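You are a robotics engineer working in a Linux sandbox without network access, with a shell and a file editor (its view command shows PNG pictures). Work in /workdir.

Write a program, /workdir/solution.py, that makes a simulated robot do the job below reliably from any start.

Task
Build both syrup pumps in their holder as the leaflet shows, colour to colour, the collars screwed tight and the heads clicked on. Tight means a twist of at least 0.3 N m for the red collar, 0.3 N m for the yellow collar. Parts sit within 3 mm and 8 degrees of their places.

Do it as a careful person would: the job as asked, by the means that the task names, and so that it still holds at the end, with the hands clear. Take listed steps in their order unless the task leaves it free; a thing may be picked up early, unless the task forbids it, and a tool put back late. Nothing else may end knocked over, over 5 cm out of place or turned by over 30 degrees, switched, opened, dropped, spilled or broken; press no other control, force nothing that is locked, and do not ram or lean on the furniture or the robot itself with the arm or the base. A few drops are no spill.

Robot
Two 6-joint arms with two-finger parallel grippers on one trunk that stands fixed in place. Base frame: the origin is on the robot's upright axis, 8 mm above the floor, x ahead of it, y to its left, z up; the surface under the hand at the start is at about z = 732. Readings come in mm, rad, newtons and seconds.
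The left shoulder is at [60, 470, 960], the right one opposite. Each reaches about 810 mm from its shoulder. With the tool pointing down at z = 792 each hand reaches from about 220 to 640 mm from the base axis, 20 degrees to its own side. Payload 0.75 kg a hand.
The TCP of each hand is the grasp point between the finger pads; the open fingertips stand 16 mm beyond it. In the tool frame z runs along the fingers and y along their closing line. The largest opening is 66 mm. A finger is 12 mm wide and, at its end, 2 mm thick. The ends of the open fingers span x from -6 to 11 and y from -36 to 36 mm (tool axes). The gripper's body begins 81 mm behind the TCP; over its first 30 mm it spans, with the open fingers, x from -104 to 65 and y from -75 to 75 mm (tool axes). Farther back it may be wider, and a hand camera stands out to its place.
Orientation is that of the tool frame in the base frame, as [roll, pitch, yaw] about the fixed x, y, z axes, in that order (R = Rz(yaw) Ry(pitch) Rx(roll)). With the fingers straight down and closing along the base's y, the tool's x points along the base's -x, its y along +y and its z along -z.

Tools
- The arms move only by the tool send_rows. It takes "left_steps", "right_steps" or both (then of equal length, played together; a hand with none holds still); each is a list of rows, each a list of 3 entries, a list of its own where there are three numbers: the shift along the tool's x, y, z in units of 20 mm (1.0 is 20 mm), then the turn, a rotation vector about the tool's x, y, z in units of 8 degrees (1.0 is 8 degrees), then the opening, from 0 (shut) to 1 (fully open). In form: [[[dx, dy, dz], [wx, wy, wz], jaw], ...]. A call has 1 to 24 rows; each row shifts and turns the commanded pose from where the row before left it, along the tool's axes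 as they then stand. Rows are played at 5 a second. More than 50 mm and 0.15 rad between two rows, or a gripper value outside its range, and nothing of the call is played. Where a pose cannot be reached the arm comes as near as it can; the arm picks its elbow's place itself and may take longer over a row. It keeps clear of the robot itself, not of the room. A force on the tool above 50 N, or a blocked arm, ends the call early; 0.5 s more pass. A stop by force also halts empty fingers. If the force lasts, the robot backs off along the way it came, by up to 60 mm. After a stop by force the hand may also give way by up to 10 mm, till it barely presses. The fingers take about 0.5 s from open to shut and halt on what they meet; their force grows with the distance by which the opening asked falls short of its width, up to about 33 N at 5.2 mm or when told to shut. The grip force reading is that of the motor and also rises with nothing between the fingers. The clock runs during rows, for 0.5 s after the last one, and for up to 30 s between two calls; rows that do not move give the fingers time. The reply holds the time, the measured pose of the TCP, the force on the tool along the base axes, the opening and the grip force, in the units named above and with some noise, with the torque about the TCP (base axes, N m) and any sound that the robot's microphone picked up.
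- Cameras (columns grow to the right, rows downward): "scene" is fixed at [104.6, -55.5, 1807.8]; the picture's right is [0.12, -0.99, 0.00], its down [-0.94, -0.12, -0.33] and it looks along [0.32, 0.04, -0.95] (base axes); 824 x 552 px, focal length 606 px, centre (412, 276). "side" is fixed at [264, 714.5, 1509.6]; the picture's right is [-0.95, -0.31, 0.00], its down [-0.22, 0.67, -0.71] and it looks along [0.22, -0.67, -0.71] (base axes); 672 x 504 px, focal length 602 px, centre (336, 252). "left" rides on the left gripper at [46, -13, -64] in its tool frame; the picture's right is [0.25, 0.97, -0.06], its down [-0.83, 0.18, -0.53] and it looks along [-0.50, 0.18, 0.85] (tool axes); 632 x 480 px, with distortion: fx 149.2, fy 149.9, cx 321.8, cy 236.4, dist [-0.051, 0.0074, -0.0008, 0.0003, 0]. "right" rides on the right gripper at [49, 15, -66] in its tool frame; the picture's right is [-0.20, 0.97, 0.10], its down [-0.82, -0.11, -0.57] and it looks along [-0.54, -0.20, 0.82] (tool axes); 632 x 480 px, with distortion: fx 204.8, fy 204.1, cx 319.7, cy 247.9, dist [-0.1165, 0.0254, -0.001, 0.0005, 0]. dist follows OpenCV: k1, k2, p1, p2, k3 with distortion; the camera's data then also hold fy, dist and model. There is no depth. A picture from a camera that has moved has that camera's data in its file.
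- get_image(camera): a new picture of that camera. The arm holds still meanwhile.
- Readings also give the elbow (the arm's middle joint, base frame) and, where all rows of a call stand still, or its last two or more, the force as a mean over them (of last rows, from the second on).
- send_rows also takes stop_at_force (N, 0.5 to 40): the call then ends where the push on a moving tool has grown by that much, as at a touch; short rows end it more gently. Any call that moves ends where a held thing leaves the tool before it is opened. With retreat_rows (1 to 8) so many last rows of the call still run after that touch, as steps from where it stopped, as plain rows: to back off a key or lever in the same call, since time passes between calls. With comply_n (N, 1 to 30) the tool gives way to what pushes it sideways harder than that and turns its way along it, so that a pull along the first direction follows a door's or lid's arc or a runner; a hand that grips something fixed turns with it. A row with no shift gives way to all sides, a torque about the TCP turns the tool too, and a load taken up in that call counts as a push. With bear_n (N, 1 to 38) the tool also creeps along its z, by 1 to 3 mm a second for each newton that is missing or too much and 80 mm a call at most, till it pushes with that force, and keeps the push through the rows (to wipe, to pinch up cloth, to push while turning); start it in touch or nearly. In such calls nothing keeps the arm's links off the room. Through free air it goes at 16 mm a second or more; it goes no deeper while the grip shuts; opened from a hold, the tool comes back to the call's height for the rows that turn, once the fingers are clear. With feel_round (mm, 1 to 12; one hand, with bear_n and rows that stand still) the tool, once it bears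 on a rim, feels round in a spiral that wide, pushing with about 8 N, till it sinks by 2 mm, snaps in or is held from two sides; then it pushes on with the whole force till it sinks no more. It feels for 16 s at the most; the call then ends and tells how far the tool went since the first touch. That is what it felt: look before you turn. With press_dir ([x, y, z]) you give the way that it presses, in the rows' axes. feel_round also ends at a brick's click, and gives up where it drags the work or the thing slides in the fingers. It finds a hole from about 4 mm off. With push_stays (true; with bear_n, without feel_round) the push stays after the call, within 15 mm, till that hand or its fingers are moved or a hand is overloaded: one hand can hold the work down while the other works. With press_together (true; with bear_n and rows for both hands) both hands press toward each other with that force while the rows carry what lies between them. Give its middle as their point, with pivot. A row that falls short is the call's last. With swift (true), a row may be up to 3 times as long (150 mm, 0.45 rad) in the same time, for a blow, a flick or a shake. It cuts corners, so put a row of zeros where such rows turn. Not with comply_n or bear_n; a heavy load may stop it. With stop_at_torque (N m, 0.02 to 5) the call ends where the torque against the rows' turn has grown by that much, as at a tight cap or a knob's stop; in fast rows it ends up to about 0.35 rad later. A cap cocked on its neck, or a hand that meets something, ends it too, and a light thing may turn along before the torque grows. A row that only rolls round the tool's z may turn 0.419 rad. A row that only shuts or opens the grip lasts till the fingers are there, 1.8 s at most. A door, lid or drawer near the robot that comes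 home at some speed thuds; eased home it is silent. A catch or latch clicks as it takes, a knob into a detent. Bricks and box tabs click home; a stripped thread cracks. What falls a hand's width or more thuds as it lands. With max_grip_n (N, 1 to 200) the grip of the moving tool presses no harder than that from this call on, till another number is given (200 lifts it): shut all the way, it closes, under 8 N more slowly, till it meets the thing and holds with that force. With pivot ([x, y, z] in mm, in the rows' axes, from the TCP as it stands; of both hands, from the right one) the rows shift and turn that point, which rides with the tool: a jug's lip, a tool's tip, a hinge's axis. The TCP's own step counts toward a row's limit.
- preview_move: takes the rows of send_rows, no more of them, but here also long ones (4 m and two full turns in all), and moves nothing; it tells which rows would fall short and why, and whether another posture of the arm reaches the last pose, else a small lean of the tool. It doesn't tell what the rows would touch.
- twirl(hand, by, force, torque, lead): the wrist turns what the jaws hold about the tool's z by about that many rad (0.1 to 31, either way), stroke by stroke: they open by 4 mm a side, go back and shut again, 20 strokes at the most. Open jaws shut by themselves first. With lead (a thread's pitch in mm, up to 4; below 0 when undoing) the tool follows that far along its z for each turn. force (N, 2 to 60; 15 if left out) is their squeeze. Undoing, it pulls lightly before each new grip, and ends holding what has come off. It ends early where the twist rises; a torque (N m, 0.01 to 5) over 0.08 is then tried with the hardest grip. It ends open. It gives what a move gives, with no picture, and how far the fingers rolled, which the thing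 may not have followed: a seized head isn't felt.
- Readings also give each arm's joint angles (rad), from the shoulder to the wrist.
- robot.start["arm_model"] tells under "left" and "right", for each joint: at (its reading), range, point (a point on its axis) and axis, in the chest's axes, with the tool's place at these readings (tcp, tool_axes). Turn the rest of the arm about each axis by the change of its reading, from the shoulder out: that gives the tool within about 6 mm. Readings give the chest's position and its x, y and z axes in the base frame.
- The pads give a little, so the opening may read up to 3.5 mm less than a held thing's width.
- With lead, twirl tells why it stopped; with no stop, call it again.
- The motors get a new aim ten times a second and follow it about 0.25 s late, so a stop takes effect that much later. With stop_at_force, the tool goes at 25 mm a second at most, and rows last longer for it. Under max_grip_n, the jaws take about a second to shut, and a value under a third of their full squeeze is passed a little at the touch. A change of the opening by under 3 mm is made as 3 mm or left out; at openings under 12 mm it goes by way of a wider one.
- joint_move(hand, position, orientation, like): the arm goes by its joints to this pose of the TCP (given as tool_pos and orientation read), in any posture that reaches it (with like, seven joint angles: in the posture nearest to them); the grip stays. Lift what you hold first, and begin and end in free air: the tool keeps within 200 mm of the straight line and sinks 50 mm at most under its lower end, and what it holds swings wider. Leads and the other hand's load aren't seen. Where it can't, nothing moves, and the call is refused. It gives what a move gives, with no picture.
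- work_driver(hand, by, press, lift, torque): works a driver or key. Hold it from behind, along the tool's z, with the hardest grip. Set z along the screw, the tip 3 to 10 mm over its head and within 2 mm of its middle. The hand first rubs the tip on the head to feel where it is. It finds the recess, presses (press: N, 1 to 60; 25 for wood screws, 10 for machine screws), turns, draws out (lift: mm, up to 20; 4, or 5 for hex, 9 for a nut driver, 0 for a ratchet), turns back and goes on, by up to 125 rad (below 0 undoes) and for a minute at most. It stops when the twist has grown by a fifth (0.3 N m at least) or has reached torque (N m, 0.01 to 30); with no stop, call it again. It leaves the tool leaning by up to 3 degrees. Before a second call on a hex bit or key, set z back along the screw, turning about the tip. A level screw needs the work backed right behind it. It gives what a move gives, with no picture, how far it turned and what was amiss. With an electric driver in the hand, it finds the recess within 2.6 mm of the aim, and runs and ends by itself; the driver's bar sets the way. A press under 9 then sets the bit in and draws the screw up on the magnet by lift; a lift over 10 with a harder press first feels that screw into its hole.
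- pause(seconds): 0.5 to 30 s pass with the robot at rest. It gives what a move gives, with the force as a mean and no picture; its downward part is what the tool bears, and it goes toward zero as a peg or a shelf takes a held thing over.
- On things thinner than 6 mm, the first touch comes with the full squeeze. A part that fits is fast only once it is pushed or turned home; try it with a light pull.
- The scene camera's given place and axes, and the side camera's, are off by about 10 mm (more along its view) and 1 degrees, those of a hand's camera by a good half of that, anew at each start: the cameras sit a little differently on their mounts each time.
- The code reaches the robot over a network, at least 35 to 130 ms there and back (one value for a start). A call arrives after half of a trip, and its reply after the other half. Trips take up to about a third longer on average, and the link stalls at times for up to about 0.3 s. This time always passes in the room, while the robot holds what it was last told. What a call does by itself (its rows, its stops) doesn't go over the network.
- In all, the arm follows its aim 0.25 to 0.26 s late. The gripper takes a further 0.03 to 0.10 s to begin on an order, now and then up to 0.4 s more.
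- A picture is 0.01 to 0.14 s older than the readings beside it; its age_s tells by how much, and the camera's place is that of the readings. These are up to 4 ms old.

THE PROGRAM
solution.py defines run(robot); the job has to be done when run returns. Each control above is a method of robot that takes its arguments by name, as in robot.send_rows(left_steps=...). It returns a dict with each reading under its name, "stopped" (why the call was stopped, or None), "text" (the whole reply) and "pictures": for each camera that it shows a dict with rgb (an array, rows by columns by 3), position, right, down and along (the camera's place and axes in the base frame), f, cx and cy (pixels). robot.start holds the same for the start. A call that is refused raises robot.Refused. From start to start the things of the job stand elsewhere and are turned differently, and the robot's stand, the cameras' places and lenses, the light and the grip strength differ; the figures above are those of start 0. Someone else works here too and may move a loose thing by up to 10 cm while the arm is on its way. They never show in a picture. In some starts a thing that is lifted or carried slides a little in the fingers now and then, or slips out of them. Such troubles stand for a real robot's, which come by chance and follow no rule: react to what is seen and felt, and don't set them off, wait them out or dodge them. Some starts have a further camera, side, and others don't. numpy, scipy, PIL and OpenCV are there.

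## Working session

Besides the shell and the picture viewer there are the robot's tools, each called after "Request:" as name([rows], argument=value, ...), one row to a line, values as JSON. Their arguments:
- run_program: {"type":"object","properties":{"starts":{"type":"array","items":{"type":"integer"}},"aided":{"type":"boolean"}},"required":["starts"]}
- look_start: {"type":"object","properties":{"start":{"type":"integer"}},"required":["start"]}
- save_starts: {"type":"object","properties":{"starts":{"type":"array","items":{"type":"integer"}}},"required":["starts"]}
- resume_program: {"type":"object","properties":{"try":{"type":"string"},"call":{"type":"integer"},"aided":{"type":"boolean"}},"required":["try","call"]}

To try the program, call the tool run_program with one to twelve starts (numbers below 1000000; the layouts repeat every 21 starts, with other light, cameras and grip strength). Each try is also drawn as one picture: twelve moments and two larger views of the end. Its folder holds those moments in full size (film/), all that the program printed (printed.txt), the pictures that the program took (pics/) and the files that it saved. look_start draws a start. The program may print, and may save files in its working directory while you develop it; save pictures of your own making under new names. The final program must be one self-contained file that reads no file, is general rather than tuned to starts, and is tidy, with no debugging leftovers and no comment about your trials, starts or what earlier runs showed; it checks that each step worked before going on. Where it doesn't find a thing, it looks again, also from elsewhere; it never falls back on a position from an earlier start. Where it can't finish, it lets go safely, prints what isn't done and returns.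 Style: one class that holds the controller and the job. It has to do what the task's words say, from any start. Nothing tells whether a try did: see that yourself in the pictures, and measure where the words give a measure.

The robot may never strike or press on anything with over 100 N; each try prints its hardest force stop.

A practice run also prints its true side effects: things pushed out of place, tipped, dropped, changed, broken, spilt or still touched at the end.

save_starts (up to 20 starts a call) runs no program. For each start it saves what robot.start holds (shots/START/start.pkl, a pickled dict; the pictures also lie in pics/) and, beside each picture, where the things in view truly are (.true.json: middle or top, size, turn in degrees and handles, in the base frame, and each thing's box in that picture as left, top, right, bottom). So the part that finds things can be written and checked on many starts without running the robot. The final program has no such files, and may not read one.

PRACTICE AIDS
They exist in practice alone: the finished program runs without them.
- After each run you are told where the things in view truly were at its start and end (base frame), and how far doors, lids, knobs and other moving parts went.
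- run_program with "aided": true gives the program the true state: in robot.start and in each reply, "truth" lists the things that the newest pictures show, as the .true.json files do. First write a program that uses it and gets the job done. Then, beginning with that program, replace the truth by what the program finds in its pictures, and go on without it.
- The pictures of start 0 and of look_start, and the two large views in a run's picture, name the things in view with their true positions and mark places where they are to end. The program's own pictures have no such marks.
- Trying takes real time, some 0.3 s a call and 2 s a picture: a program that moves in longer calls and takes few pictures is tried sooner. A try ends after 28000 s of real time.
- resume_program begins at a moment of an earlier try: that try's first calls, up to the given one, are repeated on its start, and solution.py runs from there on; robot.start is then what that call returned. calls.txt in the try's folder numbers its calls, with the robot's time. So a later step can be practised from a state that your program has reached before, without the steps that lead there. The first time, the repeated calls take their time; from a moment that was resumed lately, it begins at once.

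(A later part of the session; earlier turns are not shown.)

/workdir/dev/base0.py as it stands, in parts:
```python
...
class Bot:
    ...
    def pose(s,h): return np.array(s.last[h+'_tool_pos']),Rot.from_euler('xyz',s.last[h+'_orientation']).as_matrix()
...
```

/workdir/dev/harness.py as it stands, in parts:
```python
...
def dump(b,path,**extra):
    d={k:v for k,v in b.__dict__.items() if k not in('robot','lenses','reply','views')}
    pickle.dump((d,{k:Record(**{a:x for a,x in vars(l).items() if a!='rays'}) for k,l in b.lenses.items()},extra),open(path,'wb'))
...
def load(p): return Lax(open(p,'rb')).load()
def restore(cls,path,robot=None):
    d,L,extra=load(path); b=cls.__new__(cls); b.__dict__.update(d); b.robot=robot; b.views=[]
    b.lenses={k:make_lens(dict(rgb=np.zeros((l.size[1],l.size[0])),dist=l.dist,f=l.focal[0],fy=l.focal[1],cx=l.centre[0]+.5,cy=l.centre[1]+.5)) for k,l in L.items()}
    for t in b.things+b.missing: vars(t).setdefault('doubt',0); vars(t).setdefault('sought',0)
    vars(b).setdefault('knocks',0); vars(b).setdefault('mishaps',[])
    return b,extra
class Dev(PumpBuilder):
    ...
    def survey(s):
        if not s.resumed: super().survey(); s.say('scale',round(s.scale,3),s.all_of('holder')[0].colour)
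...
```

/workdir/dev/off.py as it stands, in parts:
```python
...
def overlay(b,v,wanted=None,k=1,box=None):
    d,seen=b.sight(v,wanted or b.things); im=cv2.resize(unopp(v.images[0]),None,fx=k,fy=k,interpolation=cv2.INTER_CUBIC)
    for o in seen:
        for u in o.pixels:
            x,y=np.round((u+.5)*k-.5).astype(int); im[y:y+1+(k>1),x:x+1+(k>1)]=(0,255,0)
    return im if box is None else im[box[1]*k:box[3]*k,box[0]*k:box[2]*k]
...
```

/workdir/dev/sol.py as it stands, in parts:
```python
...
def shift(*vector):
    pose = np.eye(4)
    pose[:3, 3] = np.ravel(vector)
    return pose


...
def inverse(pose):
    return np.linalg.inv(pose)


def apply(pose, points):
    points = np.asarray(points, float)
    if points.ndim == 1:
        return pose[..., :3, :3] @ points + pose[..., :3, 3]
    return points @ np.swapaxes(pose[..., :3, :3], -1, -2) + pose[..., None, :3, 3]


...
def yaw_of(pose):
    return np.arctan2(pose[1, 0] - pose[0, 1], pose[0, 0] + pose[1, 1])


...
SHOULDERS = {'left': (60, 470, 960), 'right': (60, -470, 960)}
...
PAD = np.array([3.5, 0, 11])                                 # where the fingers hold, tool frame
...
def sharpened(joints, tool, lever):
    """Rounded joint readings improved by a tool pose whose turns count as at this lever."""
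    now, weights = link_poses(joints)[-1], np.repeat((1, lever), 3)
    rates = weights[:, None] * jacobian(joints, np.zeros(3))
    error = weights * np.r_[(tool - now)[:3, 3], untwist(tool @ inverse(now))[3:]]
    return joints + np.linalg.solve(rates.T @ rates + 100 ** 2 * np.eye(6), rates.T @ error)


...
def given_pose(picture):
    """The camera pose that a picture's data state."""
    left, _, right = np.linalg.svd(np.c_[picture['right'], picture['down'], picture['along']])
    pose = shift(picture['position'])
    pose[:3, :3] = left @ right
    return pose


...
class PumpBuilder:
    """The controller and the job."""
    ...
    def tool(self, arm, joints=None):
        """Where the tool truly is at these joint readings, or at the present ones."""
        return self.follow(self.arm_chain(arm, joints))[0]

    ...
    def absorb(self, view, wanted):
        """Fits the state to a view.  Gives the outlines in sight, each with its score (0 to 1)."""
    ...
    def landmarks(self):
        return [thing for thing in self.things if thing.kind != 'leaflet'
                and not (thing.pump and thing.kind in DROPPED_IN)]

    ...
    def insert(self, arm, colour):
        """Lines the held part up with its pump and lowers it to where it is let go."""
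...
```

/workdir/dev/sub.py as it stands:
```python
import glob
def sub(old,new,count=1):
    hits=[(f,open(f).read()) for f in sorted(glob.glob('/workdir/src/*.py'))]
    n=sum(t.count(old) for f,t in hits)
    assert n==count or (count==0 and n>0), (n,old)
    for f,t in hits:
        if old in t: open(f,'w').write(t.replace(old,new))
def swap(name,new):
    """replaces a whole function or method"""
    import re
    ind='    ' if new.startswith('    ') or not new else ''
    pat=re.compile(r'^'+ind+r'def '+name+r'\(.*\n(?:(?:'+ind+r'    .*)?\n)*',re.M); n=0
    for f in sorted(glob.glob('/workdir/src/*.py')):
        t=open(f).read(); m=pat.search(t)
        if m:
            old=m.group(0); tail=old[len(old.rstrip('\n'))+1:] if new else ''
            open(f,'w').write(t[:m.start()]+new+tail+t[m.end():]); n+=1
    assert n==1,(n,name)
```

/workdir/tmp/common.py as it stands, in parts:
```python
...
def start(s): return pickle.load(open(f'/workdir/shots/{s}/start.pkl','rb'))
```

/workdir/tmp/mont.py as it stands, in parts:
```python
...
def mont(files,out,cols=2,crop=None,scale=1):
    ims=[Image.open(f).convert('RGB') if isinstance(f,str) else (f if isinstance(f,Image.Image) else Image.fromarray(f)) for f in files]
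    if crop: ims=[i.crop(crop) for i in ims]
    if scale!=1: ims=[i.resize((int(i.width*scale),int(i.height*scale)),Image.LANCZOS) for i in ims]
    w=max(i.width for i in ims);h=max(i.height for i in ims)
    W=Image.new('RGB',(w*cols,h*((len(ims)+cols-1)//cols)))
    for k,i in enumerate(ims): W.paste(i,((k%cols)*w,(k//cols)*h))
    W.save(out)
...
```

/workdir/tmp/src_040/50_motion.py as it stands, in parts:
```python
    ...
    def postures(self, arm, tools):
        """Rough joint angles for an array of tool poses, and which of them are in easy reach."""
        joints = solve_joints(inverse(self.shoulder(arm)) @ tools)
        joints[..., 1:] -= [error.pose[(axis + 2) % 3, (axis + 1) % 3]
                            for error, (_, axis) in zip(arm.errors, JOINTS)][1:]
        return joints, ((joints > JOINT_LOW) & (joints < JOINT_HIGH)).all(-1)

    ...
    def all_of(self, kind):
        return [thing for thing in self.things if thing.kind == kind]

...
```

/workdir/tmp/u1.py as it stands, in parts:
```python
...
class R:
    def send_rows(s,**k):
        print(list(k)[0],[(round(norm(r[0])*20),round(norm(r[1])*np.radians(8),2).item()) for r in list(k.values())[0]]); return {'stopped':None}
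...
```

View /tmp/m.png

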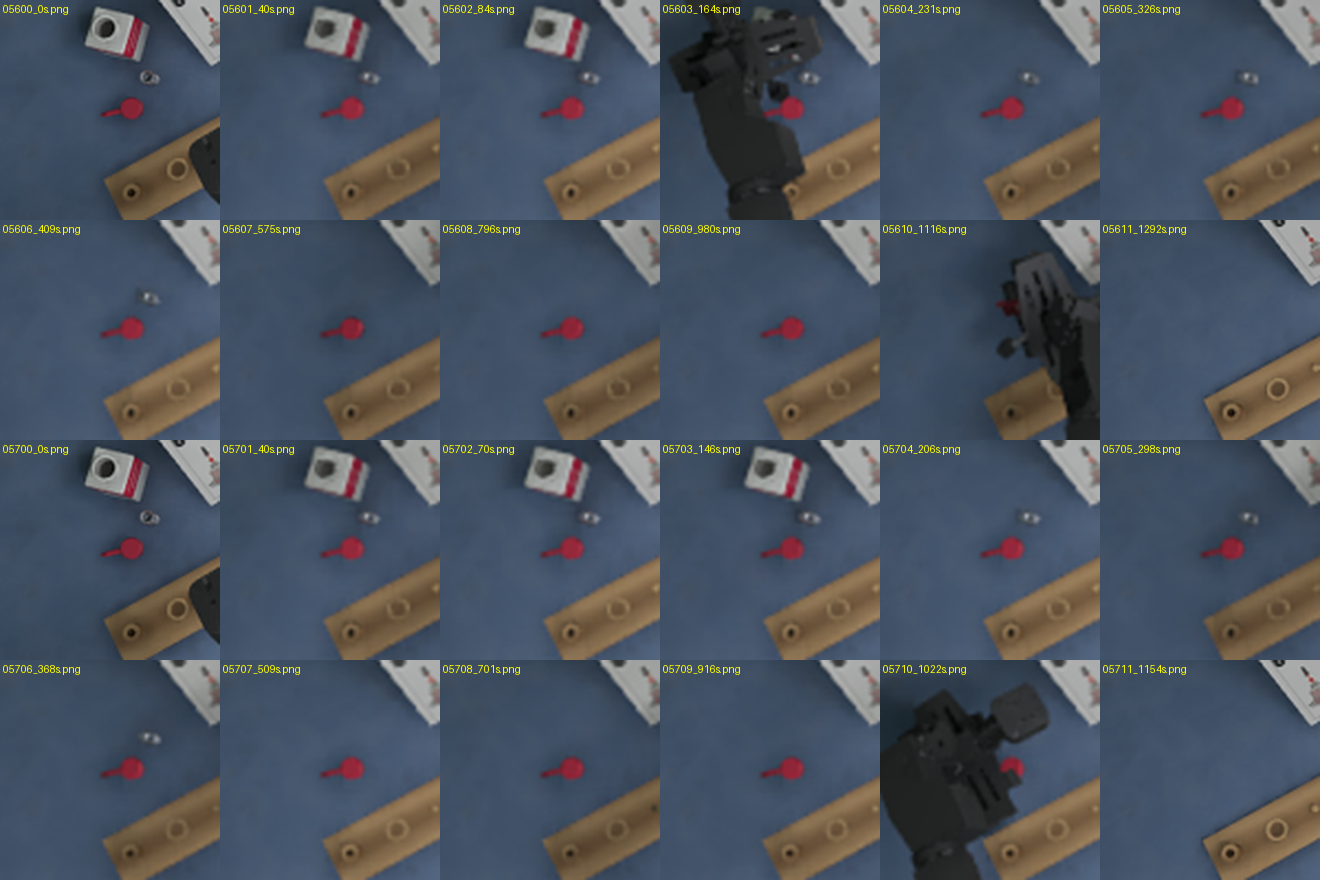

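```bash
cd /workdir && cat dev/off.py | head -70; grep -n "def sharpened" -B2 -A14 src/10_geometry.py; grep -n "def joints_for" -A16 src/50_motion.py; ls runs/057_start114/pics | grep json | tail -28 | head -4; for n in 755 757; do cut -c1-160 runs/057_start114/pics/${n}_left.json; done;  ls runs/056_start114/pics | grep json | head -60 | tr '\n' ' '
```

```text
import sys,pickle,time; sys.path[:0]=['/workdir/dev','/workdir/tmp']
from sol import *
import sol
from common import things as truth_things
from mont import mont
np.set_printoptions(precision=2,suppress=True,linewidth=200)
SC={0: 1.048, 1: 1.07, 2: 1.009, 3: 1.048, 4: 0.961, 5: 1.04, 6: 0.93, 7: 0.943, 8: 0.974, 9: 0.952, 10: 1.0, 11: 0.978, 12: 0.939, 13: 1.035, 14: 0.935, 15: 1.07, 16: 0.957, 17: 0.97, 18: 1.057, 19: 1.022, 20: 1.078}
class Fake:
    def __init__(s,L):
        s.L=L; rd=dict(L[0]['read']); pics={}
        for c in ('scene','left','right'):
            d=next(d for d in L if d['cam']==c); pics[c]=d
            if c!='scene': rd.update({k:v for k,v in d['read'].items() if k.startswith(c)})
        s.start=dict(rd,pictures=pics,text='')
    def get_image(s,camera): return {'pictures':{camera:s.cur}}
def load(path,cls=None):
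    L=pickle.load(open(path+'/log.pkl','rb')); r=Fake(L); b=(cls or PumpBuilder)(r); V=[]
    for d in L:
        if d['cam']=='side': continue
        r.cur=d; b.take_readings(dict(d['read'],text='')); v=b.snap(d['cam']); V.append(v)
    return b,V,[t for d in L for t in d['truth']]
def truth(s,extra=()):
    T=[]
    for t in list(truth_things(s%21))+list(extra):
        if not any(u['name']==t['name'] and norm(np.subtract(u['centre'],t['centre'])[:2])<15 for u in T): T.append(t)
    return T
def unopp(im): return np.clip(cv2.transform(im,np.linalg.inv(OPPONENT))*1.25,0,255).astype(np.uint8)
def overlay(b,v,wanted=None,k=1,box=None):
    d,seen=b.sight(v,wanted or b.things); im=cv2.resize(unopp(v.images[0]),None,fx=k,fy=k,interpolation=cv2.INTER_CUBIC)
    for o in seen:
        for u in o.pixels:
            x,y=np.round((u+.5)*k-.5).astype(int); im[y:y+1+(k>1),x:x+1+(k>1)]=(0,255,0)
    return im if box is None else im[box[1]*k:box[3]*k,box[0]*k:box[2]*k]
def true_poses(T,sc):
    zs={}
    out=[]
    for t in T:
        n=t['name'].split(); kind=n[-1]; col={'red':'red','strawberry':'red','mango':'yellow','yellow':'yellow'}.get(n[0]); yaw=np.radians(t['yaw']); c=np.array(t['centre'],float)
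        if kind=='head': c=c+turn(2,yaw)[:3,1]*13.5*sc; yaw+=np.pi/2
        if kind=='leaflet': yaw+=np.pi/2; c=c-turn(2,yaw)[:3,0]*t['size'][1]/2
        if kind=='rack':
            bb=min((np.array(x['centre'])-c for x in T if 'ball' in x['name']),key=norm)
            if bb@turn(2,yaw)[:3,0]<0: yaw+=np.pi
        out.append((kind,col,shift(c[0],c[1],19.3*sc*(kind=='ball'))@turn(2,yaw)))
    return out
146-
147-
148:def sharpened(joints, tool, lever):
149-    """Rounded joint readings improved by a tool pose whose turns count as at this lever."""
150-    now, weights = link_poses(joints)[-1], np.repeat((1, lever), 3)
151-    rates = weights[:, None] * jacobian(joints, np.zeros(3))
152-    error = weights * np.r_[(tool - now)[:3, 3], untwist(tool @ inverse(now))[3:]]
153-    return joints + np.linalg.solve(rates.T @ rates + 100 ** 2 * np.eye(6), rates.T @ error)
154-
155-
156-def joint_lag(joints, way):
157-    """How far each soft joint trails its command, by weight and by friction against its way."""
158-    poses = link_poses(joints)
159-    masses = [(1, 0.8, 0.7 * np.array(UPPER_ARM)), (2, 0.85, 180 * X), (5, 0.7, 90 * X + 8 * Z)]
160-    load = np.array([sum(np.cross(apply(poses[link], at) - poses[k][:3, 3], -0.00981 * kg * Z)
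161-                         @ poses[k][:3, axis] for link, kg, at in masses if link >= k)
162-                     for k, (_, axis) in enumerate(JOINTS)])
13:    def joints_for(self, arm, tool):
14-        """The joint readings at which the tool truly has this pose."""
15-        joints = goal = self.postures(arm, tool)[0]
16-        for _ in range(4):
17-            joints = joints + wrap(goal - self.postures(arm, self.tool(arm, joints))[0])
18-        return joints
19-
20-    def take_command(self, arm):
21-        """Rows count from the last command; this makes it a known one without moving the arm."""
22-        arm.aim, arm.way, arm.trim = arm.joints, np.zeros(6), np.zeros(6)
23-        arm.command = link_poses(arm.aim + joint_lag(arm.aim, arm.way))[-1]
24-        self.take_readings(self.robot.joint_move(
25-            hand=arm.hand, position=(arm.command[:3, 3] + SHOULDERS[arm.hand]).tolist(),
26-            orientation=Rotation.from_matrix(arm.command[:3, :3]).as_euler('xyz').tolist()))
27-
28-    def play(self, arm, path, **options):
29-        """Sends the arm through joint readings, making up for its lag."""
752_right.json
753_left.json
756_left.json
758_left.json
000_left.json 000_right.json 000_scene.json 000_side.json 006_scene.json 009_left.json 011_left.json 014_left.json 016_left.json 019_left.json 021_left.json 024_left.json 026_left.json 031_right.json 033_right.json 036_right.json 038_right.json 041_right.json 043_right.json 046_right.json 048_right.json 053_left.json 055_left.json 061_left.json 066_right.json 067_left.json 069_right.json 070_left.json 078_right.json 079_left.json 084_left.json 086_left.json 093_left.json 099_right.json 100_left.json 104_right.json 105_left.json 114_right.json 115_left.json 118_right.json 119_left.json 123_right.json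 125_right.json 131_right.json 136_left.json 137_right.json 140_left.json 141_right.json 147_left.json 148_right.json 152_left.json 153_right.json 157_left.json 159_left.json 165_left.json 169_right.json 170_left.json 173_right.json 174_left.json 188_right.json cut: runs/057_start114/pics/755_left.json: No such file or directory
cut: runs/057_start114/pics/757_left.json: No such file or directory
```

```bash
cd /workdir && export OPENBLAS_NUM_THREADS=1 && sed -n 1,12p src/50_motion.py && cat > dev/frompics.py <<'E'
import sys; sys.path.insert(0,'/workdir/dev')
from harness import *
import glob
from PIL import Image
class Pics:
    def __init__(s): s.cur=None
    def get_image(s,camera): return {'pictures':{camera:s.cur}}
def pic(run,n):
    f=glob.glob(f'{run}/pics/{n:03d}_*.json')[0]; d=json.load(open(f)); d['rgb']=np.array(Image.open(f[:-4]+'png').convert('RGB')); return f.split('_')[-1][:-5],d
def view_from(b,run,n,width=None):
    cam,d=pic(run,n); b.robot=Pics(); b.robot.cur=d
    if cam in b.arms:
        a=b.arms[cam]; tool=given_pose(d)@inverse(b.mounts[cam].given)
        a.joints=b.postures(a,b.stand.pose@tool)[0]
        if width: a.width=width
        for _ in range(5): a.joints=sharpened(a.joints,inverse(shift(SHOULDERS[cam]))@tool,1500)
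    v=PumpBuilder.snap(b,cam); v.rgb=d['rgb']; v.n=n; return v
E
cat > /tmp/t1.py <<'E'
import sys; sys.path.insert(0,'/workdir/dev')
from frompics import *
R0,R1='/workdir/runs/056_start114','/workdir/runs/057_start114'
ns=sorted(int(f[:-4]) for f in os.listdir(R1+'/v') if f.endswith('pkl'))[:17]
ps=[6,9,11,14,16,19,21,24,26,31,33,36,38,41,43,46,48]
class Re(PumpBuilder):
    def take_command(s,a): pass
    def withdraw(s): pass
    def travel(s,*a): pass
    def rest(s,*a): pass
    def find(s,t,V,nd):
        r=super().find(t,V,nd)
        if len(V)>1: print(t.kind,t.colour,round(r,2),t.pose[:3,3],t.pose[2,2].round(2),np.degrees(yaw_of(t.pose)).round())
        return r
    def snap(s,cam):
        e=load(f'{R1}/v/{ns.pop(0)}.pkl')[2]
        for h,a in s.arms.items(): a.joints=e['joints'][h]; a.width=e['widths'][h]
        return view_from(s,R0,ps.pop(0))
b,_=restore(Re,f'{R1}/v/{ns[0]}.pkl'); b.survey(); print(b.scale); dump(b,'/tmp/s056.pkl')
E
python /tmp/t1.py
cat > /tmp/t2.py <<'E'
import sys; sys.path.insert(0,'/workdir/dev')
from frompics import *
R0,R1='/workdir/runs/056_start114','/workdir/runs/057_start114'
b,_=restore(PumpBuilder,R1+'/ck_704.pkl'); h=[t for t in b.all_of('head') if t.colour=='red'][0]
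ims=[]
for n in (744,746,752,754,761,763,770,780,783,785,790,793):
    v=view_from(b,R0,n,66 if 773<n<790 else 38.6); T=b.tool(b.arms['left'])
    R=b.absorb(v,b.landmarks()); print(n,'pad',apply(T,PAD),'head',h.pose[:3,3],' '.join(f'{o.thing.kind}{o.score:.2f}' for o in R),'tool y',T[:3,1],'z',T[:3,2])
    ims.append(cv2.resize(overlay(b,v),None,fx=.52,fy=.52,interpolation=cv2.INTER_AREA))
mont(ims,'/tmp/m.png',4)
E
python /tmp/t2.py
```

```text
    # ------------------------------------------------------------ moving

    def shoulder(self, arm):
        return self.stand.pose @ shift(SHOULDERS[arm.hand]) @ arm.errors[0].pose

    def postures(self, arm, tools):
        """Rough joint angles for an array of tool poses, and which of them are in easy reach."""
        joints = solve_joints(inverse(self.shoulder(arm)) @ tools)
        joints[..., 1:] -= [error.pose[(axis + 2) % 3, (axis + 1) % 3]
                            for error, (_, axis) in zip(arm.errors, JOINTS)][1:]
        return joints, ((joints > JOINT_LOW) & (joints < JOINT_HIGH)).all(-1)

holder red 0.62 [509.99  82.89   0.21] 1.0 1.0
rack None 0.86 [ 499.95 -206.05   -0.23] 1.0 64.0
rack None 0.87 [536.13 358.64   0.01] 1.0 -94.0
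leaflet None 1 [620.11  75.47   0.99] 1.0 -2.0
bottle red 0.75 [713.69 355.81  -0.34] 1.0 43.0
bottle yellow 0.65 [ 295.61 -190.28    0.21] 1.0 92.0
collar red 0.88 [399.85 117.52   0.09] 1.0 -2.0
collar yellow 0.84 [367.52  40.56  -0.01] 1.0 -0.0
head red 0.92 [631.89 389.99  -0.07] 1.0 -111.0
head yellow 0.73 [ 337.67 -293.27   -0.05] 1.0 95.0
barrel None 0.81 [411.71 518.99   0.2 ] 1.0 -4.0
barrel None 0.57 [463.7  -48.31  -0.28] 1.0 6.0
plunger None 0.72 [512.12 114.96   3.39] 1.0 -3.0
plunger None 0.84 [ 668.65 -319.7    -0.12] 1.0 -0.0
ball None 0.66 [ 535.48 -134.27   18.75] 1.0 0.0
ball None 0.63 [530.1  276.92  19.19] 1.0 -0.0
spring None 0.85 [ 545.3  -360.3     0.12] 1.0 -0.0
spring None 0.74 [652.67 353.82  -0.06] 1.0 3.0
0.9509282266123209
744 pad [602.89 392.15  55.89] head [632.28 390.58  -0.1 ] rack0.59 rack0.64 head0.80 tool y [ 1.    0.06 -0.03] z [-0.01 -0.22 -0.98]
746 pad [603.44 390.48  28.38] head [632.26 390.55  -0.08] rack0.53 rack0.60 head0.69 tool y [ 1.    0.06 -0.03] z [-0.02 -0.22 -0.98]
752 pad [607.93 393.84  64.91] head [632.26 390.56  -0.09] rack0.69 head0.00 tool y [-1.   -0.05  0.02] z [-0.   -0.22 -0.98]
754 pad [620.81 389.15  33.64] head [632.25 390.57  -0.09] rack0.62 head0.00 tool y [-1.   -0.05  0.03] z [-0.01 -0.21 -0.98]
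761 pad [623.3  391.14  68.76] head [632.24 390.55  -0.1 ] holder0.68 rack0.59 bottle0.72 collar0.47 head0.00 tool y [ 0.68 -0.74  0.02] z [-0.01 -0.04 -1.  ]
763 pad [629.99 385.43  29.18] head [632.22 390.54  -0.11] holder0.52 rack0.57 bottle0.61 head0.00 tool y [ 0.68 -0.74  0.01] z [-0.03 -0.04 -1.  ]
770 pad [657.02 383.96  70.47] head [632.23 390.55  -0.11] holder0.76 rack0.66 head0.00 tool y [ 0.97  0.25 -0.02] z [ 0.11 -0.49 -0.87]
780 pad [610.73 440.09 193.49] head [632.24 390.56  -0.11] rack0.81 head0.00 tool y [ 0.94  0.34 -0.  ] z [ 0.07 -0.21 -0.97]
783 pad [581.44 352.77 192.32] head [632.24 390.56  -0.12] rack0.80 head0.00 tool y [-0.76  0.65  0.  ] z [ 0.15  0.18 -0.97]
785 pad [652.76 372.07 186.56] head [632.25 390.56  -0.11] holder0.72 rack0.39 rack0.59 bottle0.71 bottle0.62 collar0.75 collar0.90 head0.00 head0.13 plunger0.89 tool y [0.86 0.51 0.01] z [ 0.24 -0.4  -0.88]
790 pad [651.47 367.22  73.43] head [632.25 390.56  -0.11] rack0.20 head0.00 tool y [ 0.84 -0.28  0.47] z [ 0.55  0.32 -0.77]
793 pad [650.62 366.51  36.55] head [632.25 390.56  -0.11] rack0.18 head0.00 tool y [ 0.84 -0.28  0.47] z [ 0.54  0.32 -0.78]
```

```bash
cd /workdir && export OPENBLAS_NUM_THREADS=1 && sed -n 28,214p src/50_motion.py; sed -n 95,146p src/10_geometry.py; cat > /tmp/t3.py <<'E'
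import sys; sys.path.insert(0,'/workdir/dev')
from frompics import *
R0,R1='/workdir/runs/056_start114','/workdir/runs/057_start114'
b,_=restore(PumpBuilder,R1+'/ck_704.pkl'); print(np.linalg.eigvalsh(b.cover)[:3])
for f in sorted(glob.glob(R0+'/pics/*left.json'))[-48:]:
    n=int(f.split('/')[-1][:3]); v=view_from(b,R0,n); a=b.arms['left']; T=b.tool(a)
    print(n,a.joints,apply(T,PAD).round(),T[:3,1],T[:3,2])
E
python /tmp/t3.py; ls runs/056_start114/pics/*scene.png
```

```text
    def play(self, arm, path, **options):
        """Sends the arm through joint readings, making up for its lag."""
        rows = []
        for joints in path:
            change = joints - arm.aim
            arm.aim, arm.way = joints, np.where(abs(change) > 2e-4, np.sign(change), arm.way)
            goal = link_poses(joints + joint_lag(joints, arm.way) + arm.trim)[-1]
            for command in stations(arm.command, goal, 48):
                step, arm.command = untwist(inverse(arm.command) @ command), command
                rows.append([(step[:3] / 20).tolist(), (step[3:] / np.radians(8)).tolist(),
                             float(arm.opening / 66)])
        for start in range(0, len(rows), 24):
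            self.take_readings(self.robot.send_rows(
                **{f'{arm.hand}_steps': rows[start:start + 24]}, **options))
            stopped = self.reply['stopped']
            if stopped:
                self.knocks += 'held thing' not in stopped
                self.take_command(arm)
                raise RuntimeError(stopped)

    def set_jaws(self, arm, opening, **options):
        arm.opening = np.clip(opening, 0, 66)
        self.play(arm, [arm.aim], **options)

    def line(self, arm, start, end, step):
        return [self.joints_for(arm, pose) for pose in stations(start, end, step)]

    def glide(self, arm, tool, step=5):
        """A straight move that eases to its end."""
        path = [arm.aim] + self.line(arm, self.tool(arm, arm.aim), tool, 8)
        self.play(arm, paced(path, step))

    def correct(self, arm, point, gains):
        """Trims the command by shares of how far a point of the tool is off its aim."""
        error = apply(self.tool(arm, arm.aim), point) - apply(self.tool(arm), point)
        step = np.linalg.solve(jacobian(arm.joints, point),
                               np.r_[np.clip(error, -6, 6) * gains, 0, 0, 0])
        if abs(step[0]) > 6e-4:
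            arm.way[0] = np.sign(step[0])
        arm.trim = arm.trim + step

    def sink(self, arm, tool, point=PAD):
        """Goes on down to a pose, making up for the error that the way down has left so far."""
        self.correct(arm, point, (0.8, 0.8, 0.9))
        return self.glide(arm, tool, 7)

    def settle(self, arm, tool, point=PAD, tolerance=(0.7, 0.7, 1.4)):
        """Jogs single joints until a point of the tool is where it should be.

        The joints that aren't needed are left slack, so that friction keeps them still.
        """
        weights = np.r_[1 / np.array(tolerance), 35, 35, 35]
        trims = np.tile(arm.trim, (3, 1))                    # for each way that a joint can go
        for jogs in range(24):
            error = weights * np.r_[apply(tool, point) - apply(self.tool(arm), point), 0, 0, 0]
            if norm(error) < 1.15 + 0.06 * jogs or arm.force[2] > 12:
                break
            rates = weights[:, None] * jacobian(arm.joints, point)
            steps = np.linalg.pinv(rates * JOINT_SETS[:, None]) @ error * JOINT_SETS
            step = steps[np.argmin(norm(steps @ rates.T - error, axis=1) ** 2
                                   + JOINT_SETS @ JOG_COSTS)]
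            trims[arm.way.astype(int), range(6)] += 0.6 * (arm.aim - arm.joints)
            arm.aim, arm.way = arm.joints + 0.8 * step, np.sign(step)
            arm.trim = trims[arm.way.astype(int), range(6)]
            self.play(arm, [arm.aim])

    def travel(self, arm, tool, opening=66):
        """Moves through free air to a pose, over the things and clear of the other arm."""
        path = self.route(arm, tool)
        for yielding in (self.other(arm), arm, self.other(arm)):
            if path is None:
                self.rest(yielding)
                path = self.route(arm, tool)
        if path is None:
            self.mishaps.append(tool)
            raise RuntimeError(f'the {arm.hand} arm finds no free way')
        if not arm.held:
            arm.opening = min(opening, 66)
        arm.trim = arm.trim * 0.3
        self.play(arm, paced(path, 24 if arm.held else 36))

    def other(self, arm):
        return self.arms['left' if arm.hand == 'right' else 'right']

    def rest(self, arm):
        home = shift(270, 500 * arm.side, 290) @ attitude(0, 0.1)
        path = self.route(arm, home)
        if path is not None and norm(self.tool(arm)[:3, 3] - home[:3, 3]) > 30:
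            self.play(arm, paced(path, 24 if arm.held else 36))

    # ------------------------------------------------------------ planning

    def relief(self, ignore=(), planned=()):
        """A height map of what stands on the table, widened by each of the margins."""
        clouds = [PLATFORM] + [
            apply(thing.pose, self.size_of(thing) * solid.points)
            for thing in (*self.things, *planned) if thing.arm is None and thing not in ignore
            for solid in model(thing.kind, thing.colour).solids]
        for holder, side in itertools.product(self.all_of('holder'), (1, -1)):
            wall = side * max(740, 710 - side * holder.pose[1, 3])   # past the table and the robot
            clouds.append(apply(holder.pose, corners((-900, wall, 0), (900, 2 * wall, 900))))
        heights = np.zeros(MAP_SIZE[::-1], np.int16)
        for cloud in sorted(clouds, key=lambda points: points[:, 2].max()):
            fill(heights, (cloud[:, :2] - MAP_CORNER) / MAP_CELL, round(cloud[:, 2].max()))
        layers = [heights]
        for growth in np.diff(MARGINS) // MAP_CELL:
            disc = cv2.getStructuringElement(cv2.MORPH_ELLIPSE, (2 * growth + 1,) * 2)
            layers.append(cv2.dilate(layers[-1], disc))
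        return np.dstack(layers)

    def all_of(self, kind):
        return [thing for thing in self.things if thing.kind == kind]

    def clouds(self, arm, tools, width, loaded=False):
        """Points of the fingers (with their load) and of the rest of the arm at tool poses."""
        pieces = [apply(pose, skin(kind, side))
                  for kind, side, pose in self.hand_pieces(arm, width)]
        load = [apply(arm.held.pose, self.scale * skin(arm.held.kind, arm.held.colour))
                ] if loaded and arm.held else []
        forearms = self.shoulder(arm) @ link_poses(self.postures(arm, tools)[0])[2]
        return (apply(tools, np.vstack(pieces[:2] + load)),
                np.concatenate([apply(tools, np.vstack(pieces[2:])),
                                apply(forearms, skin('forearm'))], -2))

    def clearance(self, arm, tools, width, relief, loaded=False):
        """The sideways room around the arm at tool poses; negative where it collides."""
        fingers, body = self.clouds(arm, tools, width, loaded)
        return np.minimum(room_around(relief, fingers + Z), room_around(relief, body - 4 * Z) - 2)

    def gap_to_other(self, arm, tools, others=None):
        other = self.other(arm)
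        theirs = self.clouds(other, self.tool(other) if others is None else others, 66, True)
        mine = self.clouds(arm, tools, 66, True)
        tree = cKDTree(np.concatenate(theirs, -2).reshape(-1, 3))
        return tree.query(np.concatenate(mine, -2), distance_upper_bound=80)[0].min(-1)

    def route(self, arm, goal):
        """Joint readings along the lowest way to a pose that leaves room, or None."""
        start, relief = self.tool(arm, arm.aim), self.relief()
        ends, width = np.array([start, goal]), arm.width if arm.held else 66
        least_gap = min(45, self.gap_to_other(arm, start) - 3)
        end_room = np.minimum(self.clearance(arm, ends, width, relief, True), 16)
        best_room, best = -1, None
        for level in (0, 130, 180, 230, 280, 340):
            rises = np.maximum(level - ends[:, 2, 3], 0)
            tops = [self.raised(arm, pose, rise) for pose, rise in zip(ends, rises)]
            first, last = (self.joints_for(arm, pose) for pose in tops)
            across = np.linspace(first, last, int(abs(last - first).max() / 0.04) + 2)
            up, down = self.line(arm, start, tops[0], 20), self.line(arm, tops[1], goal, 20)
            path = np.array([arm.aim, *up, *across, *down])
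            tools = np.array([self.tool(arm, joints) for joints in path])
            if (abs(np.diff(path, axis=0)).max() > 0.5
                    or self.gap_to_other(arm, tools).min() < least_gap):
                continue
            to_ends = norm(tools[:, None, :3, 3] - ends[:, :3, 3], axis=2)
            tools[:, 2, 3] -= np.minimum(to_ends.min(1) / 3, 20)
            wanted = np.minimum((end_room + to_ends / 4).min(1) - 7, 20)
            spare = (self.clearance(arm, tools, width, relief, True) - wanted).min()
            if spare >= 0:
                return path
            if spare + 12 > best_room:
                best_room, best = spare + 12, path
        return best

    def raised(self, arm, tool, rise):
        """The pose lifted, and drawn toward the shoulder as far as the reach asks for."""
        inward = (self.shoulder(arm)[:3, 3] - tool[:3, 3]) * (1, 1, 0)
        options = np.array([shift(rise * (Z + pull * inward / norm(inward))) @ tool
                            for pull in (0, 0.15, 0.3, 0.5, 0.8)])
        return options[np.argmax(self.postures(arm, options)[0][:, 2] > JOINT_LOW[2])]

    def merits(self, arm, tools, width, relief, rise, allowed=True):
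        """How good each tool pose is to work at, coming down by rise; -inf where it won't do."""
        joints, usable = self.postures(arm, tools)
        above, usable_above = self.postures(arm, shift(rise * Z) @ tools)
        usable &= usable_above & (tools[..., 2, 2] < -0.1) & allowed
        room = np.full(usable.shape, -1.0)
        room[usable] = self.clearance(arm, tools[usable], width, relief)
        elbow, wrist = np.moveaxis(np.minimum(joints, above)[..., [2, 4]], -1, 0)
        merit = (-12 / np.maximum(room + 1, 1) - 100 * np.maximum(joints[..., 1] - 1.08, 0) ** 2
                 - 8 * np.maximum(1 - elbow, 0) ** 2 - 8 * np.maximum(0.65 - wrist, 0) ** 2
                 - 0.3 * joints[..., 3] ** 2 - 0.1 * joints[..., 5] ** 2
                 - 3 * (1 + tools[..., 2, 2]))
        for mishap in self.mishaps:
            merit -= 3 * np.exp(-np.square((tools - mishap) / (0.7, 0.7, 0.7, 60)).sum((-2, -1)))
        return np.where(room >= 0, merit, -np.inf)



def corners(low, high):
    return np.array(list(itertools.product(*zip(low, high))), float)


# ---------------------------------------------------------------- arm kinematics

SHOULDERS = {'left': (60, 470, 960), 'right': (60, -470, 960)}
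UPPER_ARM, FOREARM, WRIST_TO_TCP = (59.55, 0, 300), 300, 199.7
DOWN = turn(1, np.pi)
FLANGE = shift(WRIST_TO_TCP, 0, 0) @ turn(1, np.pi / 2)
JOINTS = [(np.eye(4), 2), (np.eye(4), 1), (shift(UPPER_ARM) @ turn(1, -np.pi / 2), 1),
          (shift(FOREARM, 0, 0), 0), (np.eye(4), 1), (np.eye(4), 0)]
JOINT_LOW = np.array([-2.0, -1.2, 0.4, -2.8, 0.14, -2.8])    # short of stops and singularities
JOINT_HIGH = np.array([2.0, 1.22, 2.8, 2.8, 2.08, 2.8])
STIFFNESS = np.array([43, 300, 400, 10, 37, 10.4]) * 1000    # N mm per rad
JOINT_SETS = np.array(list(itertools.product((0, 1), repeat=6)))
JOG_COSTS = np.array([0.1, 1.1, 0.9, 0.1, 0.2, 0.05])        # how coarsely each joint steps
PAD = np.array([3.5, 0, 11])                                 # where the fingers hold, tool frame


def link_poses(joints):
    """The six links and the tool, from the shoulder, for one posture or an array of them."""
    poses = [np.eye(4)]
    for k, (offset, axis) in enumerate(JOINTS):
        poses.append(poses[-1] @ offset @ turn(axis, joints[..., k]))
    return poses[1:] + [poses[-1] @ FLANGE]


def solve_joints(tool):
    """Elbow-up joint angles for tool poses given from the shoulder."""
    x, y, z = np.moveaxis(apply(tool, -WRIST_TO_TCP * Z), -1, 0)
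    upper, lean = norm(UPPER_ARM), np.arctan2(UPPER_ARM[0], UPPER_ARM[2])
    span = np.clip(np.sqrt(x * x + y * y + z * z), 50, upper + FOREARM - 0.01)
    waist = np.arctan2(y, x)
    shoulder = (np.arctan2(np.hypot(x, y), z) - lean
                - np.arccos((upper ** 2 + span ** 2 - FOREARM ** 2) / (2 * upper * span)))
    elbow = lean + np.arccos((span ** 2 - upper ** 2 - FOREARM ** 2) / (2 * upper * FOREARM))
    rest = turn(1, np.pi / 2 - shoulder - elbow) @ turn(2, -waist) @ tool @ inverse(FLANGE)
    return np.stack([waist, shoulder, elbow, np.arctan2(rest[..., 1, 0], -rest[..., 2, 0]),
                     np.arccos(np.clip(rest[..., 0, 0], -1, 1)),
                     np.arctan2(rest[..., 0, 1], rest[..., 0, 2])], -1)


def jacobian(joints, point):
    """Shift of a point of the tool and turn of the tool for each joint, in the base's axes."""
    poses = link_poses(joints)
    spot = apply(poses[-1], point)
    return np.array([np.r_[np.cross(pose[:3, axis], spot - pose[:3, 3]), pose[:3, axis]]
                     for pose, (_, axis) in zip(poses, JOINTS)]).T

[-0. -0. -0.]
591 [-1.01  0.65  1.57  0.31  0.66 -0.98] [368.  42.  35.] [ 0.32  0.95 -0.  ] [ 0.32 -0.11 -0.94]
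599 [-1.    0.66  1.55  0.27  0.68 -0.94] [369.  40.  35.] [ 0.31  0.95 -0.01] [ 0.3  -0.11 -0.95]
603 [-0.75  0.83  0.74 -0.03  1.25 -0.11] [511.  30. 174.] [ 0.63  0.77 -0.01] [ 0.23 -0.2  -0.95]
608 [-0.75  0.83  0.89 -0.03  1.1  -0.12] [510.  36. 125.] [ 0.63  0.78 -0.01] [ 0.23 -0.2  -0.95]
618 [-0.75  0.86  0.95 -0.03  1.02 -0.12] [510.  35.  96.] [ 0.63  0.78 -0.01] [ 0.23 -0.2  -0.95]
622 [-0.75  0.8   0.83 -0.03  1.18 -0.12] [510.  35. 162.] [ 0.63  0.78 -0.01] [ 0.24 -0.21 -0.95]
625 [-0.85  0.85  0.8   0.31  1.21 -0.98] [512.  31. 156.] [-0.01  1.   -0.  ] [ 0.43 -0.   -0.9 ]
627 [-0.85  0.85  0.91  0.32  1.11 -1.01] [509.  36. 118.] [0. 1. 0.] [ 0.42  0.   -0.91]
642 [-0.85  0.89  0.92  0.32  1.07 -1.03] [511.  34.  97.] [-0.  1. -0.] [ 0.42 -0.   -0.91]
657 [-0.85  0.89  0.92  0.33  1.05 -1.03] [513.  34.  94.] [ 0.    1.   -0.01] [ 0.42 -0.01 -0.91]
671 [-0.85  0.88  0.93  0.33  1.05 -1.04] [511.  34.  95.] [-0.  1. -0.] [ 0.42 -0.   -0.91]
686 [-0.85  0.89  0.92  0.33  1.06 -1.03] [512.  34.  93.] [ 0.  1. -0.] [ 0.42 -0.   -0.91]
700 [-0.85  0.88  0.94  0.33  1.04 -1.04] [510.  34.  92.] [ 0.    1.   -0.01] [ 0.42 -0.01 -0.91]
714 [-0.85  0.89  0.93  0.33  1.05 -1.04] [510.  33.  92.] [-0.    1.   -0.01] [ 0.42 -0.01 -0.91]
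729 [-0.85  0.89  0.92  0.33  1.05 -1.04] [511.  34.  91.] [-0.  1. -0.] [ 0.42 -0.   -0.91]
742 [-0.69  0.7   1.08 -0.22  0.92  0.29] [512.  38. 153.] [ 0.82  0.58 -0.04] [ 0.23 -0.38 -0.9 ]
744 [-0.03  0.85  1.1  -0.29  1.2   1.53] [603. 392.  56.] [ 1.    0.06 -0.03] [-0.01 -0.22 -0.98]
746 [-0.04  0.9   1.09 -0.29  1.16  1.53] [603. 390.  28.] [ 1.    0.06 -0.03] [-0.02 -0.22 -0.98]
752 [-0.02  0.85  1.07 -0.28  1.22 -1.6 ] [608. 394.  65.] [-1.   -0.05  0.02] [-0.   -0.22 -0.98]
754 [-0.03  0.96  0.97 -0.27  1.23 -1.61] [621. 389.  34.] [-1.   -0.05  0.03] [-0.01 -0.21 -0.98]
761 [-0.1   0.91  0.91 -0.09  1.32  2.27] [623. 391.  69.] [ 0.68 -0.74  0.02] [-0.01 -0.04 -1.  ]
763 [-0.11  1.02  0.83 -0.09  1.31  2.27] [630. 385.  29.] [ 0.68 -0.74  0.01] [-0.03 -0.04 -1.  ]
770 [ 0.05  0.98  0.86 -0.59  1.24  1.5 ] [657. 384.  71.] [ 0.97  0.25 -0.02] [ 0.11 -0.49 -0.87]
775 [-0.11  0.61  1.15  0.03  0.89 -0.18] [671. 397. 186.] [-0.  1.  0.] [ 0.47  0.   -0.88]
777 [-0.24  0.74  0.92  0.43  1.36 -1.39] [641. 409. 186.] [-0.86  0.5  -0.01] [ 0.24  0.4  -0.88]
780 [ 0.05  0.67  0.95 -0.26  1.45  1.25] [611. 440. 194.] [ 0.94  0.34 -0.  ] [ 0.07 -0.21 -0.97]
783 [-0.27  0.57  1.13  0.17  1.35 -1.21] [581. 353. 192.] [-0.76  0.65  0.  ] [ 0.15  0.18 -0.97]
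785 [ 0.    0.71  0.96 -0.48  1.22  1.11] [653. 372. 187.] [0.86 0.51 0.01] [ 0.24 -0.4  -0.88]
787 [-0.03  0.64  1.1  -0.21  0.93  0.35] [676. 405. 185.] [0.34 0.94 0.  ] [ 0.44 -0.16 -0.88]
790 [-0.32  0.75  1.38  0.8   0.71  0.82] [651. 367.  74.] [ 0.84 -0.28  0.47] [ 0.55  0.32 -0.77]
793 [-0.33  0.83  1.38  0.86  0.66  0.75] [650. 366.  37.] [ 0.84 -0.28  0.47] [ 0.54  0.32 -0.78]
804 [-0.32  0.82  1.39  0.81  0.66  0.79] [646. 369.  33.] [ 0.85 -0.27  0.45] [ 0.52  0.31 -0.8 ]
811 [-1.08  0.8   1.43  0.6   1.48 -2.39] [359. 158.  54.] [-0.86  0.51  0.05] [ 0.35  0.65 -0.68]
814 [-1.08  0.85  1.43  0.61  1.44 -2.42] [359. 161.  30.] [-0.86  0.51  0.05] [ 0.35  0.65 -0.68]
822 [-1.08  0.79  1.43  0.61  1.48 -2.39] [359. 160.  55.] [-0.86  0.51  0.04] [ 0.35  0.65 -0.67]
827 [-0.75  0.43  1.8  -0.13  0.84  0.83] [362. 160.  69.] [1.   0.01 0.  ] [ 0.   -0.08 -1.  ]
829 [-0.75  0.5   1.81 -0.15  0.76  0.85] [362. 159.  39.] [ 1.  0. -0.] [-0.   -0.09 -1.  ]
838 [-0.75  0.5   1.8  -0.14  0.78  0.85] [365. 158.  40.] [ 1.  0. -0.] [-0.   -0.08 -1.  ]
843 [-0.64  0.71  0.92 -0.    1.42 -0.53] [508. 131. 175.] [ 0.15  0.99 -0.  ] [ 0.09 -0.01 -1.  ]
847 [-0.64  0.71  1.    0.01  1.34 -0.5 ] [507. 132. 152.] [0.18 0.98 0.01] [ 0.1  -0.01 -0.99]
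854 [-0.64  0.72  1.01  0.    1.31 -0.5 ] [509. 130. 147.] [ 0.18  0.98 -0.  ] [ 0.11 -0.02 -0.99]
863 [-0.64  0.72  1.03 -0.    1.28 -0.5 ] [509. 130. 141.] [ 0.18  0.98 -0.01] [ 0.11 -0.03 -0.99]
867 [-0.64  0.69  0.93  0.    1.4  -0.5 ] [509. 131. 182.] [ 0.18  0.98 -0.01] [ 0.11 -0.03 -0.99]
887 [-0.48  0.32  1.55 -0.44  0.92  0.88] [480. 163. 208.] [0.94 0.35 0.  ] [ 0.17 -0.44 -0.88]
891 [-0.49  0.32  1.55 -0.44  0.92  0.88] [480. 162. 208.] [0.94 0.35 0.  ] [ 0.17 -0.44 -0.88]
898 [-0.49  0.32  1.55 -0.44  0.92  0.88] [480. 162. 208.] [0.94 0.35 0.  ] [ 0.17 -0.44 -0.88]
910 [-0.49  0.32  1.55 -0.44  0.92  0.88] [480. 162. 208.] [0.94 0.35 0.  ] [ 0.17 -0.44 -0.88]
914 [-0.49  0.32  1.55 -0.44  0.92  0.88] [480. 162. 208.] [0.94 0.35 0.  ] [ 0.17 -0.44 -0.88]
runs/056_start114/pics/000_scene.png
runs/056_start114/pics/006_scene.png
runs/056_start114/pics/773_scene.png
```

```bash
cd /workdir && sed -n 660,695p runs/056_start114/calls.txt | tr '\n' ';'; echo; grep -h "^  \[[0-9]*\] " runs/0[3-5]*/log.txt | sed 's/^  \[[0-9]*\] //; s/[0-9.]\+/N/g' | cut -c1-260 | sort | uniq -c | sort -rn | head -20; cat dev/probe.py | head -20
```

```text
660 961.8 s send_rows;661 963.0 s send_rows;662 964.2 s send_rows;663 965.2 s send_rows;664 966.1 s send_rows;665 970.2 s send_rows;666 970.2 s get_image;667 971.6 s send_rows;668 973.1 s send_rows;669 974.4 s send_rows;670 975.7 s send_rows;671 976.9 s send_rows;672 978.0 s send_rows;673 979.2 s send_rows;674 980.4 s send_rows;675 981.5 s send_rows;676 982.7 s send_rows;677 983.7 s send_rows;678 984.6 s send_rows;679 988.6 s send_rows;680 988.6 s get_image;681 989.9 s send_rows;682 991.4 s send_rows;683 992.6 s send_rows;684 993.8 s send_rows;685 995.0 s send_rows;686 996.1 s send_rows;687 997.3 s send_rows;688 998.3 s send_rows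;689 999.2 s send_rows;690 1001.0 s send_rows;691 1003.2 s send_rows;692 1003.2 s get_image;693 1003.3 s get_image;694 1008.4 s send_rows;695 1008.5 s get_image;
    114 heard: snap
     21 heard: thud
      4 left hand out of reach, approached as far as the arm can: row N (row N: the arm can't take that pose from this posture; short by N mm and N rad)
      1 right hand out of reach, approached as far as the arm can: row N (row N: the arm can't take that pose from this posture; short by N mm and N rad)
      1 STOP stopped in row N (right hand): the held thing left the tool; the commanded pose is now the measured one
      1 STOP stopped in row N (right hand): the force on the tool passed its limit at N N (the readings are from after the stop); the commanded pose is now the measured one
      1 STOP stopped in row N (right hand): the arm was blocked (hand on something outside); the commanded pose is now the measured one
      1 STOP stopped in row N (left hand): the force on the tool passed its limit at N N (the readings are from after the stop); the commanded pose is now the measured one
import numpy as np
from scipy.spatial.transform import Rotation as R
MODE='%s'
def run(robot):
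    st=dict(r=robot.start,w=robot.start['left_grip_width']/66)
    def go(tag,d=(0,0,0),a=0,w=None,n=1):
        r=st['r']; M=R.from_euler('xyz',r['left_orientation']).as_matrix()
        if w is not None: st['w']=w/66
        r=st['r']=robot.send_rows(left_steps=[[(M.T@d/20/n).tolist(),(M.T@[0,0,a]/8/n).tolist(),st['w']]]*n,pivot=[3.5,0,11])
        T=robot.get_image(camera='left')['truth']
        print(tag,r['left_tool_pos'],'w',r['left_grip_width'],'F',r['left_contact_force'],r['left_wrist_torque'],[(t['centre'],t['yaw']) for t in T if 'red collar' in t['name']])
    for m in MODE:
        if m=='o': go('open',w=66)
        if m=='h': go('half',w=50)
        if m=='b': go('back',a=20,n=4)
        if m=='r': go('relax',a=6,n=2)
        if m=='s': go('shut',w=0)
        if m=='n': go('none',w=0)
        if m=='u': go('up',d=(0,0,14),n=2)
```

```bash
cd /workdir && cat > solution.py <<'E'
import sys
sys.path.insert(0,'/workdir/dev')
import sub
def run(robot):
    print(robot.start['stopped'])
    print('\n'.join(l for l in robot.start['text'].split('\n') if not l.startswith(('right','chest'))))
    r=robot.send_rows(left_steps=[[[0,0,0],[0,0,0],1.0]]*3)
    print('\n'.join(l for l in r['text'].split('\n') if not l.startswith(('right','chest'))))
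E
for r in runs/056_start1* runs/057_start114; do echo $r; python - $r <<'E'
import sys
L=[l.split() for l in open(sys.argv[1]+'/calls.txt')]
t=[float(l[1]) for l in L]; k=[l[3] for l in L]
for i in range(12,len(L)-2):
    if k[i+1]==k[i+2]=='get_image' and k[i]!='get_image' and t[i]>650 and all(x=='send_rows' for x in k[i-4:i]) and 1.9<t[i]-t[i-1]<2.6: print('  ',L[i][0],[round(t[j]-t[j-1],1) for j in range(i-5,i+1)])
E
done
```

```text
runs/056_start114
   540 [1.3, 1.1, 1.0, 1.0, 0.9, 2.2]
   691 [1.1, 1.2, 1.0, 0.9, 1.8, 2.2]
runs/056_start115
   510 [1.5, 1.2, 1.0, 0.9, 1.0, 2.2]
   666 [1.2, 0.9, 1.0, 1.0, 1.0, 2.2]
runs/056_start116
   546 [1.2, 1.0, 1.0, 1.0, 1.0, 2.2]
   719 [1.2, 1.2, 1.2, 1.0, 0.9, 2.2]
runs/056_start117
   494 [1.3, 1.2, 1.1, 1.0, 1.0, 2.4]
   658 [1.3, 1.2, 1.2, 1.3, 1.8, 2.3]
runs/056_start118
   593 [1.3, 1.2, 1.1, 1.2, 0.9, 2.2]
   739 [1.1, 1.0, 0.9, 1.2, 1.0, 2.1]
runs/056_start125
   494 [1.2, 1.1, 1.0, 1.0, 1.0, 2.2]
   635 [1.2, 1.2, 1.1, 0.9, 1.0, 2.2]
runs/057_start114
   547 [0.9, 1.2, 1.0, 0.9, 1.0, 2.2]
   702 [1.2, 1.1, 1.2, 1.2, 1.8, 2.1]
```

Request:
resume_program(try="056_start114", call=690)

```text
start 114: the program ran to its end; ended at 1002 s after 1 calls; force stops 0; side effects: the hand isn't clear of sp bottle yellow; picture: runs/058_start114/film.png
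truly, at the start (base frame, mm): strawberry bottle middle [711.0, 362.0, 787.0], turned -136.0 degrees; pump barrel middle [409.0, 524.0, 789.0], turned 93.0 degrees; pump spring middle [651.0, 361.0, 757.0], turned -175.0 degrees; pump plunger middle [512.0, 121.0, 771.0], turned -119.0 degrees; mango bottle middle [299.0, -186.0, 787.0], turned 3.0 degrees; pump barrel middle [465.0, -42.0, 789.0], turned 176.0 degrees; valve ball middle [537.0, -128.0, 766.0], turned -116.0 degrees; pump spring middle [549.0, -353.0, 757.0], turned 39.0 degrees; pump plunger middle [672.0, -312.0, 767.0], turned -107.0 degrees; red collar middle [400.0, 123.0, 756.0], turned 170.0 degrees; red pump head middle [635.0, 409.0, 753.0], turned 159.0 degrees; yellow collar middle [369.0, 46.0, 756.0], turned 146.0 degrees; yellow pump head middle [342.0, -300.0, 753.0], turned 6.0 degrees; drying rack middle [502.0, -201.0, 759.0], turned -116.0 degrees; drying rack middle [535.0, 364.0, 759.0], turned -94.0 degrees; leaflet middle [716.0, 78.0, 875.0], turned -91.0 degrees
truly, at the end (base frame, mm): strawberry bottle middle [510.0, 136.0, 791.0], turned -180.0 degrees; pump barrel middle [509.0, 136.0, 800.0], turned 47.0 degrees; pump spring middle [510.0, 136.0, 816.0], turned 165.0 degrees; pump plunger middle [509.0, 136.0, 855.0], turned -114.0 degrees; mango bottle middle [511.0, 40.0, 791.0], turned 90.0 degrees; pump barrel middle [511.0, 40.0, 800.0], turned -171.0 degrees; valve ball middle [511.0, 40.0, 793.0], turned -56.0 degrees; pump spring middle [511.0, 40.0, 816.0], turned 153.0 degrees; pump plunger middle [511.0, 41.0, 855.0], turned -61.0 degrees; red collar middle [510.0, 136.0, 837.0], turned -150.0 degrees; red pump head middle [635.0, 409.0, 753.0],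 turned 159.0 degrees; yellow collar middle [511.0, 40.0, 837.0], turned 175.0 degrees; yellow pump head middle [342.0, -300.0, 753.0], turned 6.0 degrees; leaflet middle [716.0, 78.0, 875.0], turned -91.0 degrees; drying rack middle [502.0, -200.0, 759.0], turned -116.0 degrees; drying rack middle [535.0, 364.0, 759.0], turned -94.0 degrees
None
time_s: 1001.0
left_tool_pos: [513.0, 42.7, 855.1]
left_orientation: [-3.039, 0.47, 2.276]
left_contact_force: [1.4, -2.0, -0.1]
left_mean force: [0.59, -0.4, 0.3]
left_wrist_torque: [0.06, -0.06, 0.0]
left_grip_width: 65.9
left_grasp_force: 0.1
left_joint angles: [0.7, 0.782, 0.0, 1.126, 0.244, 0.803, -0.323]
left_elbow: [253.9, 307.0, 1130.9]
left hand out of reach, approached as far as the arm can: row 1 (row 1: the arm can't take that pose from this posture; short by 0.0 mm and 0.087 rad)
left joints allow a turn about the tool's z of: [2.618, -3.316]
time_s: 1002.2
left_tool_pos: [513.0, 42.7, 855.1]
left_orientation: [-3.039, 0.47, 2.276]
left_contact_force: [0.3, -1.7, 0.7]
left_mean force: [1.42, -1.31, -0.08]
left_wrist_torque: [0.03, 0.0, -0.03]
left_grip_width: 65.9
left_grasp_force: 0.1
left_joint angles: [0.7, 0.782, 0.0, 1.126, 0.244, 0.803, -0.323]
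left_elbow: [253.9, 307.0, 1130.9]
left joints allow a turn about the tool's z of: [2.618, -3.316]
```

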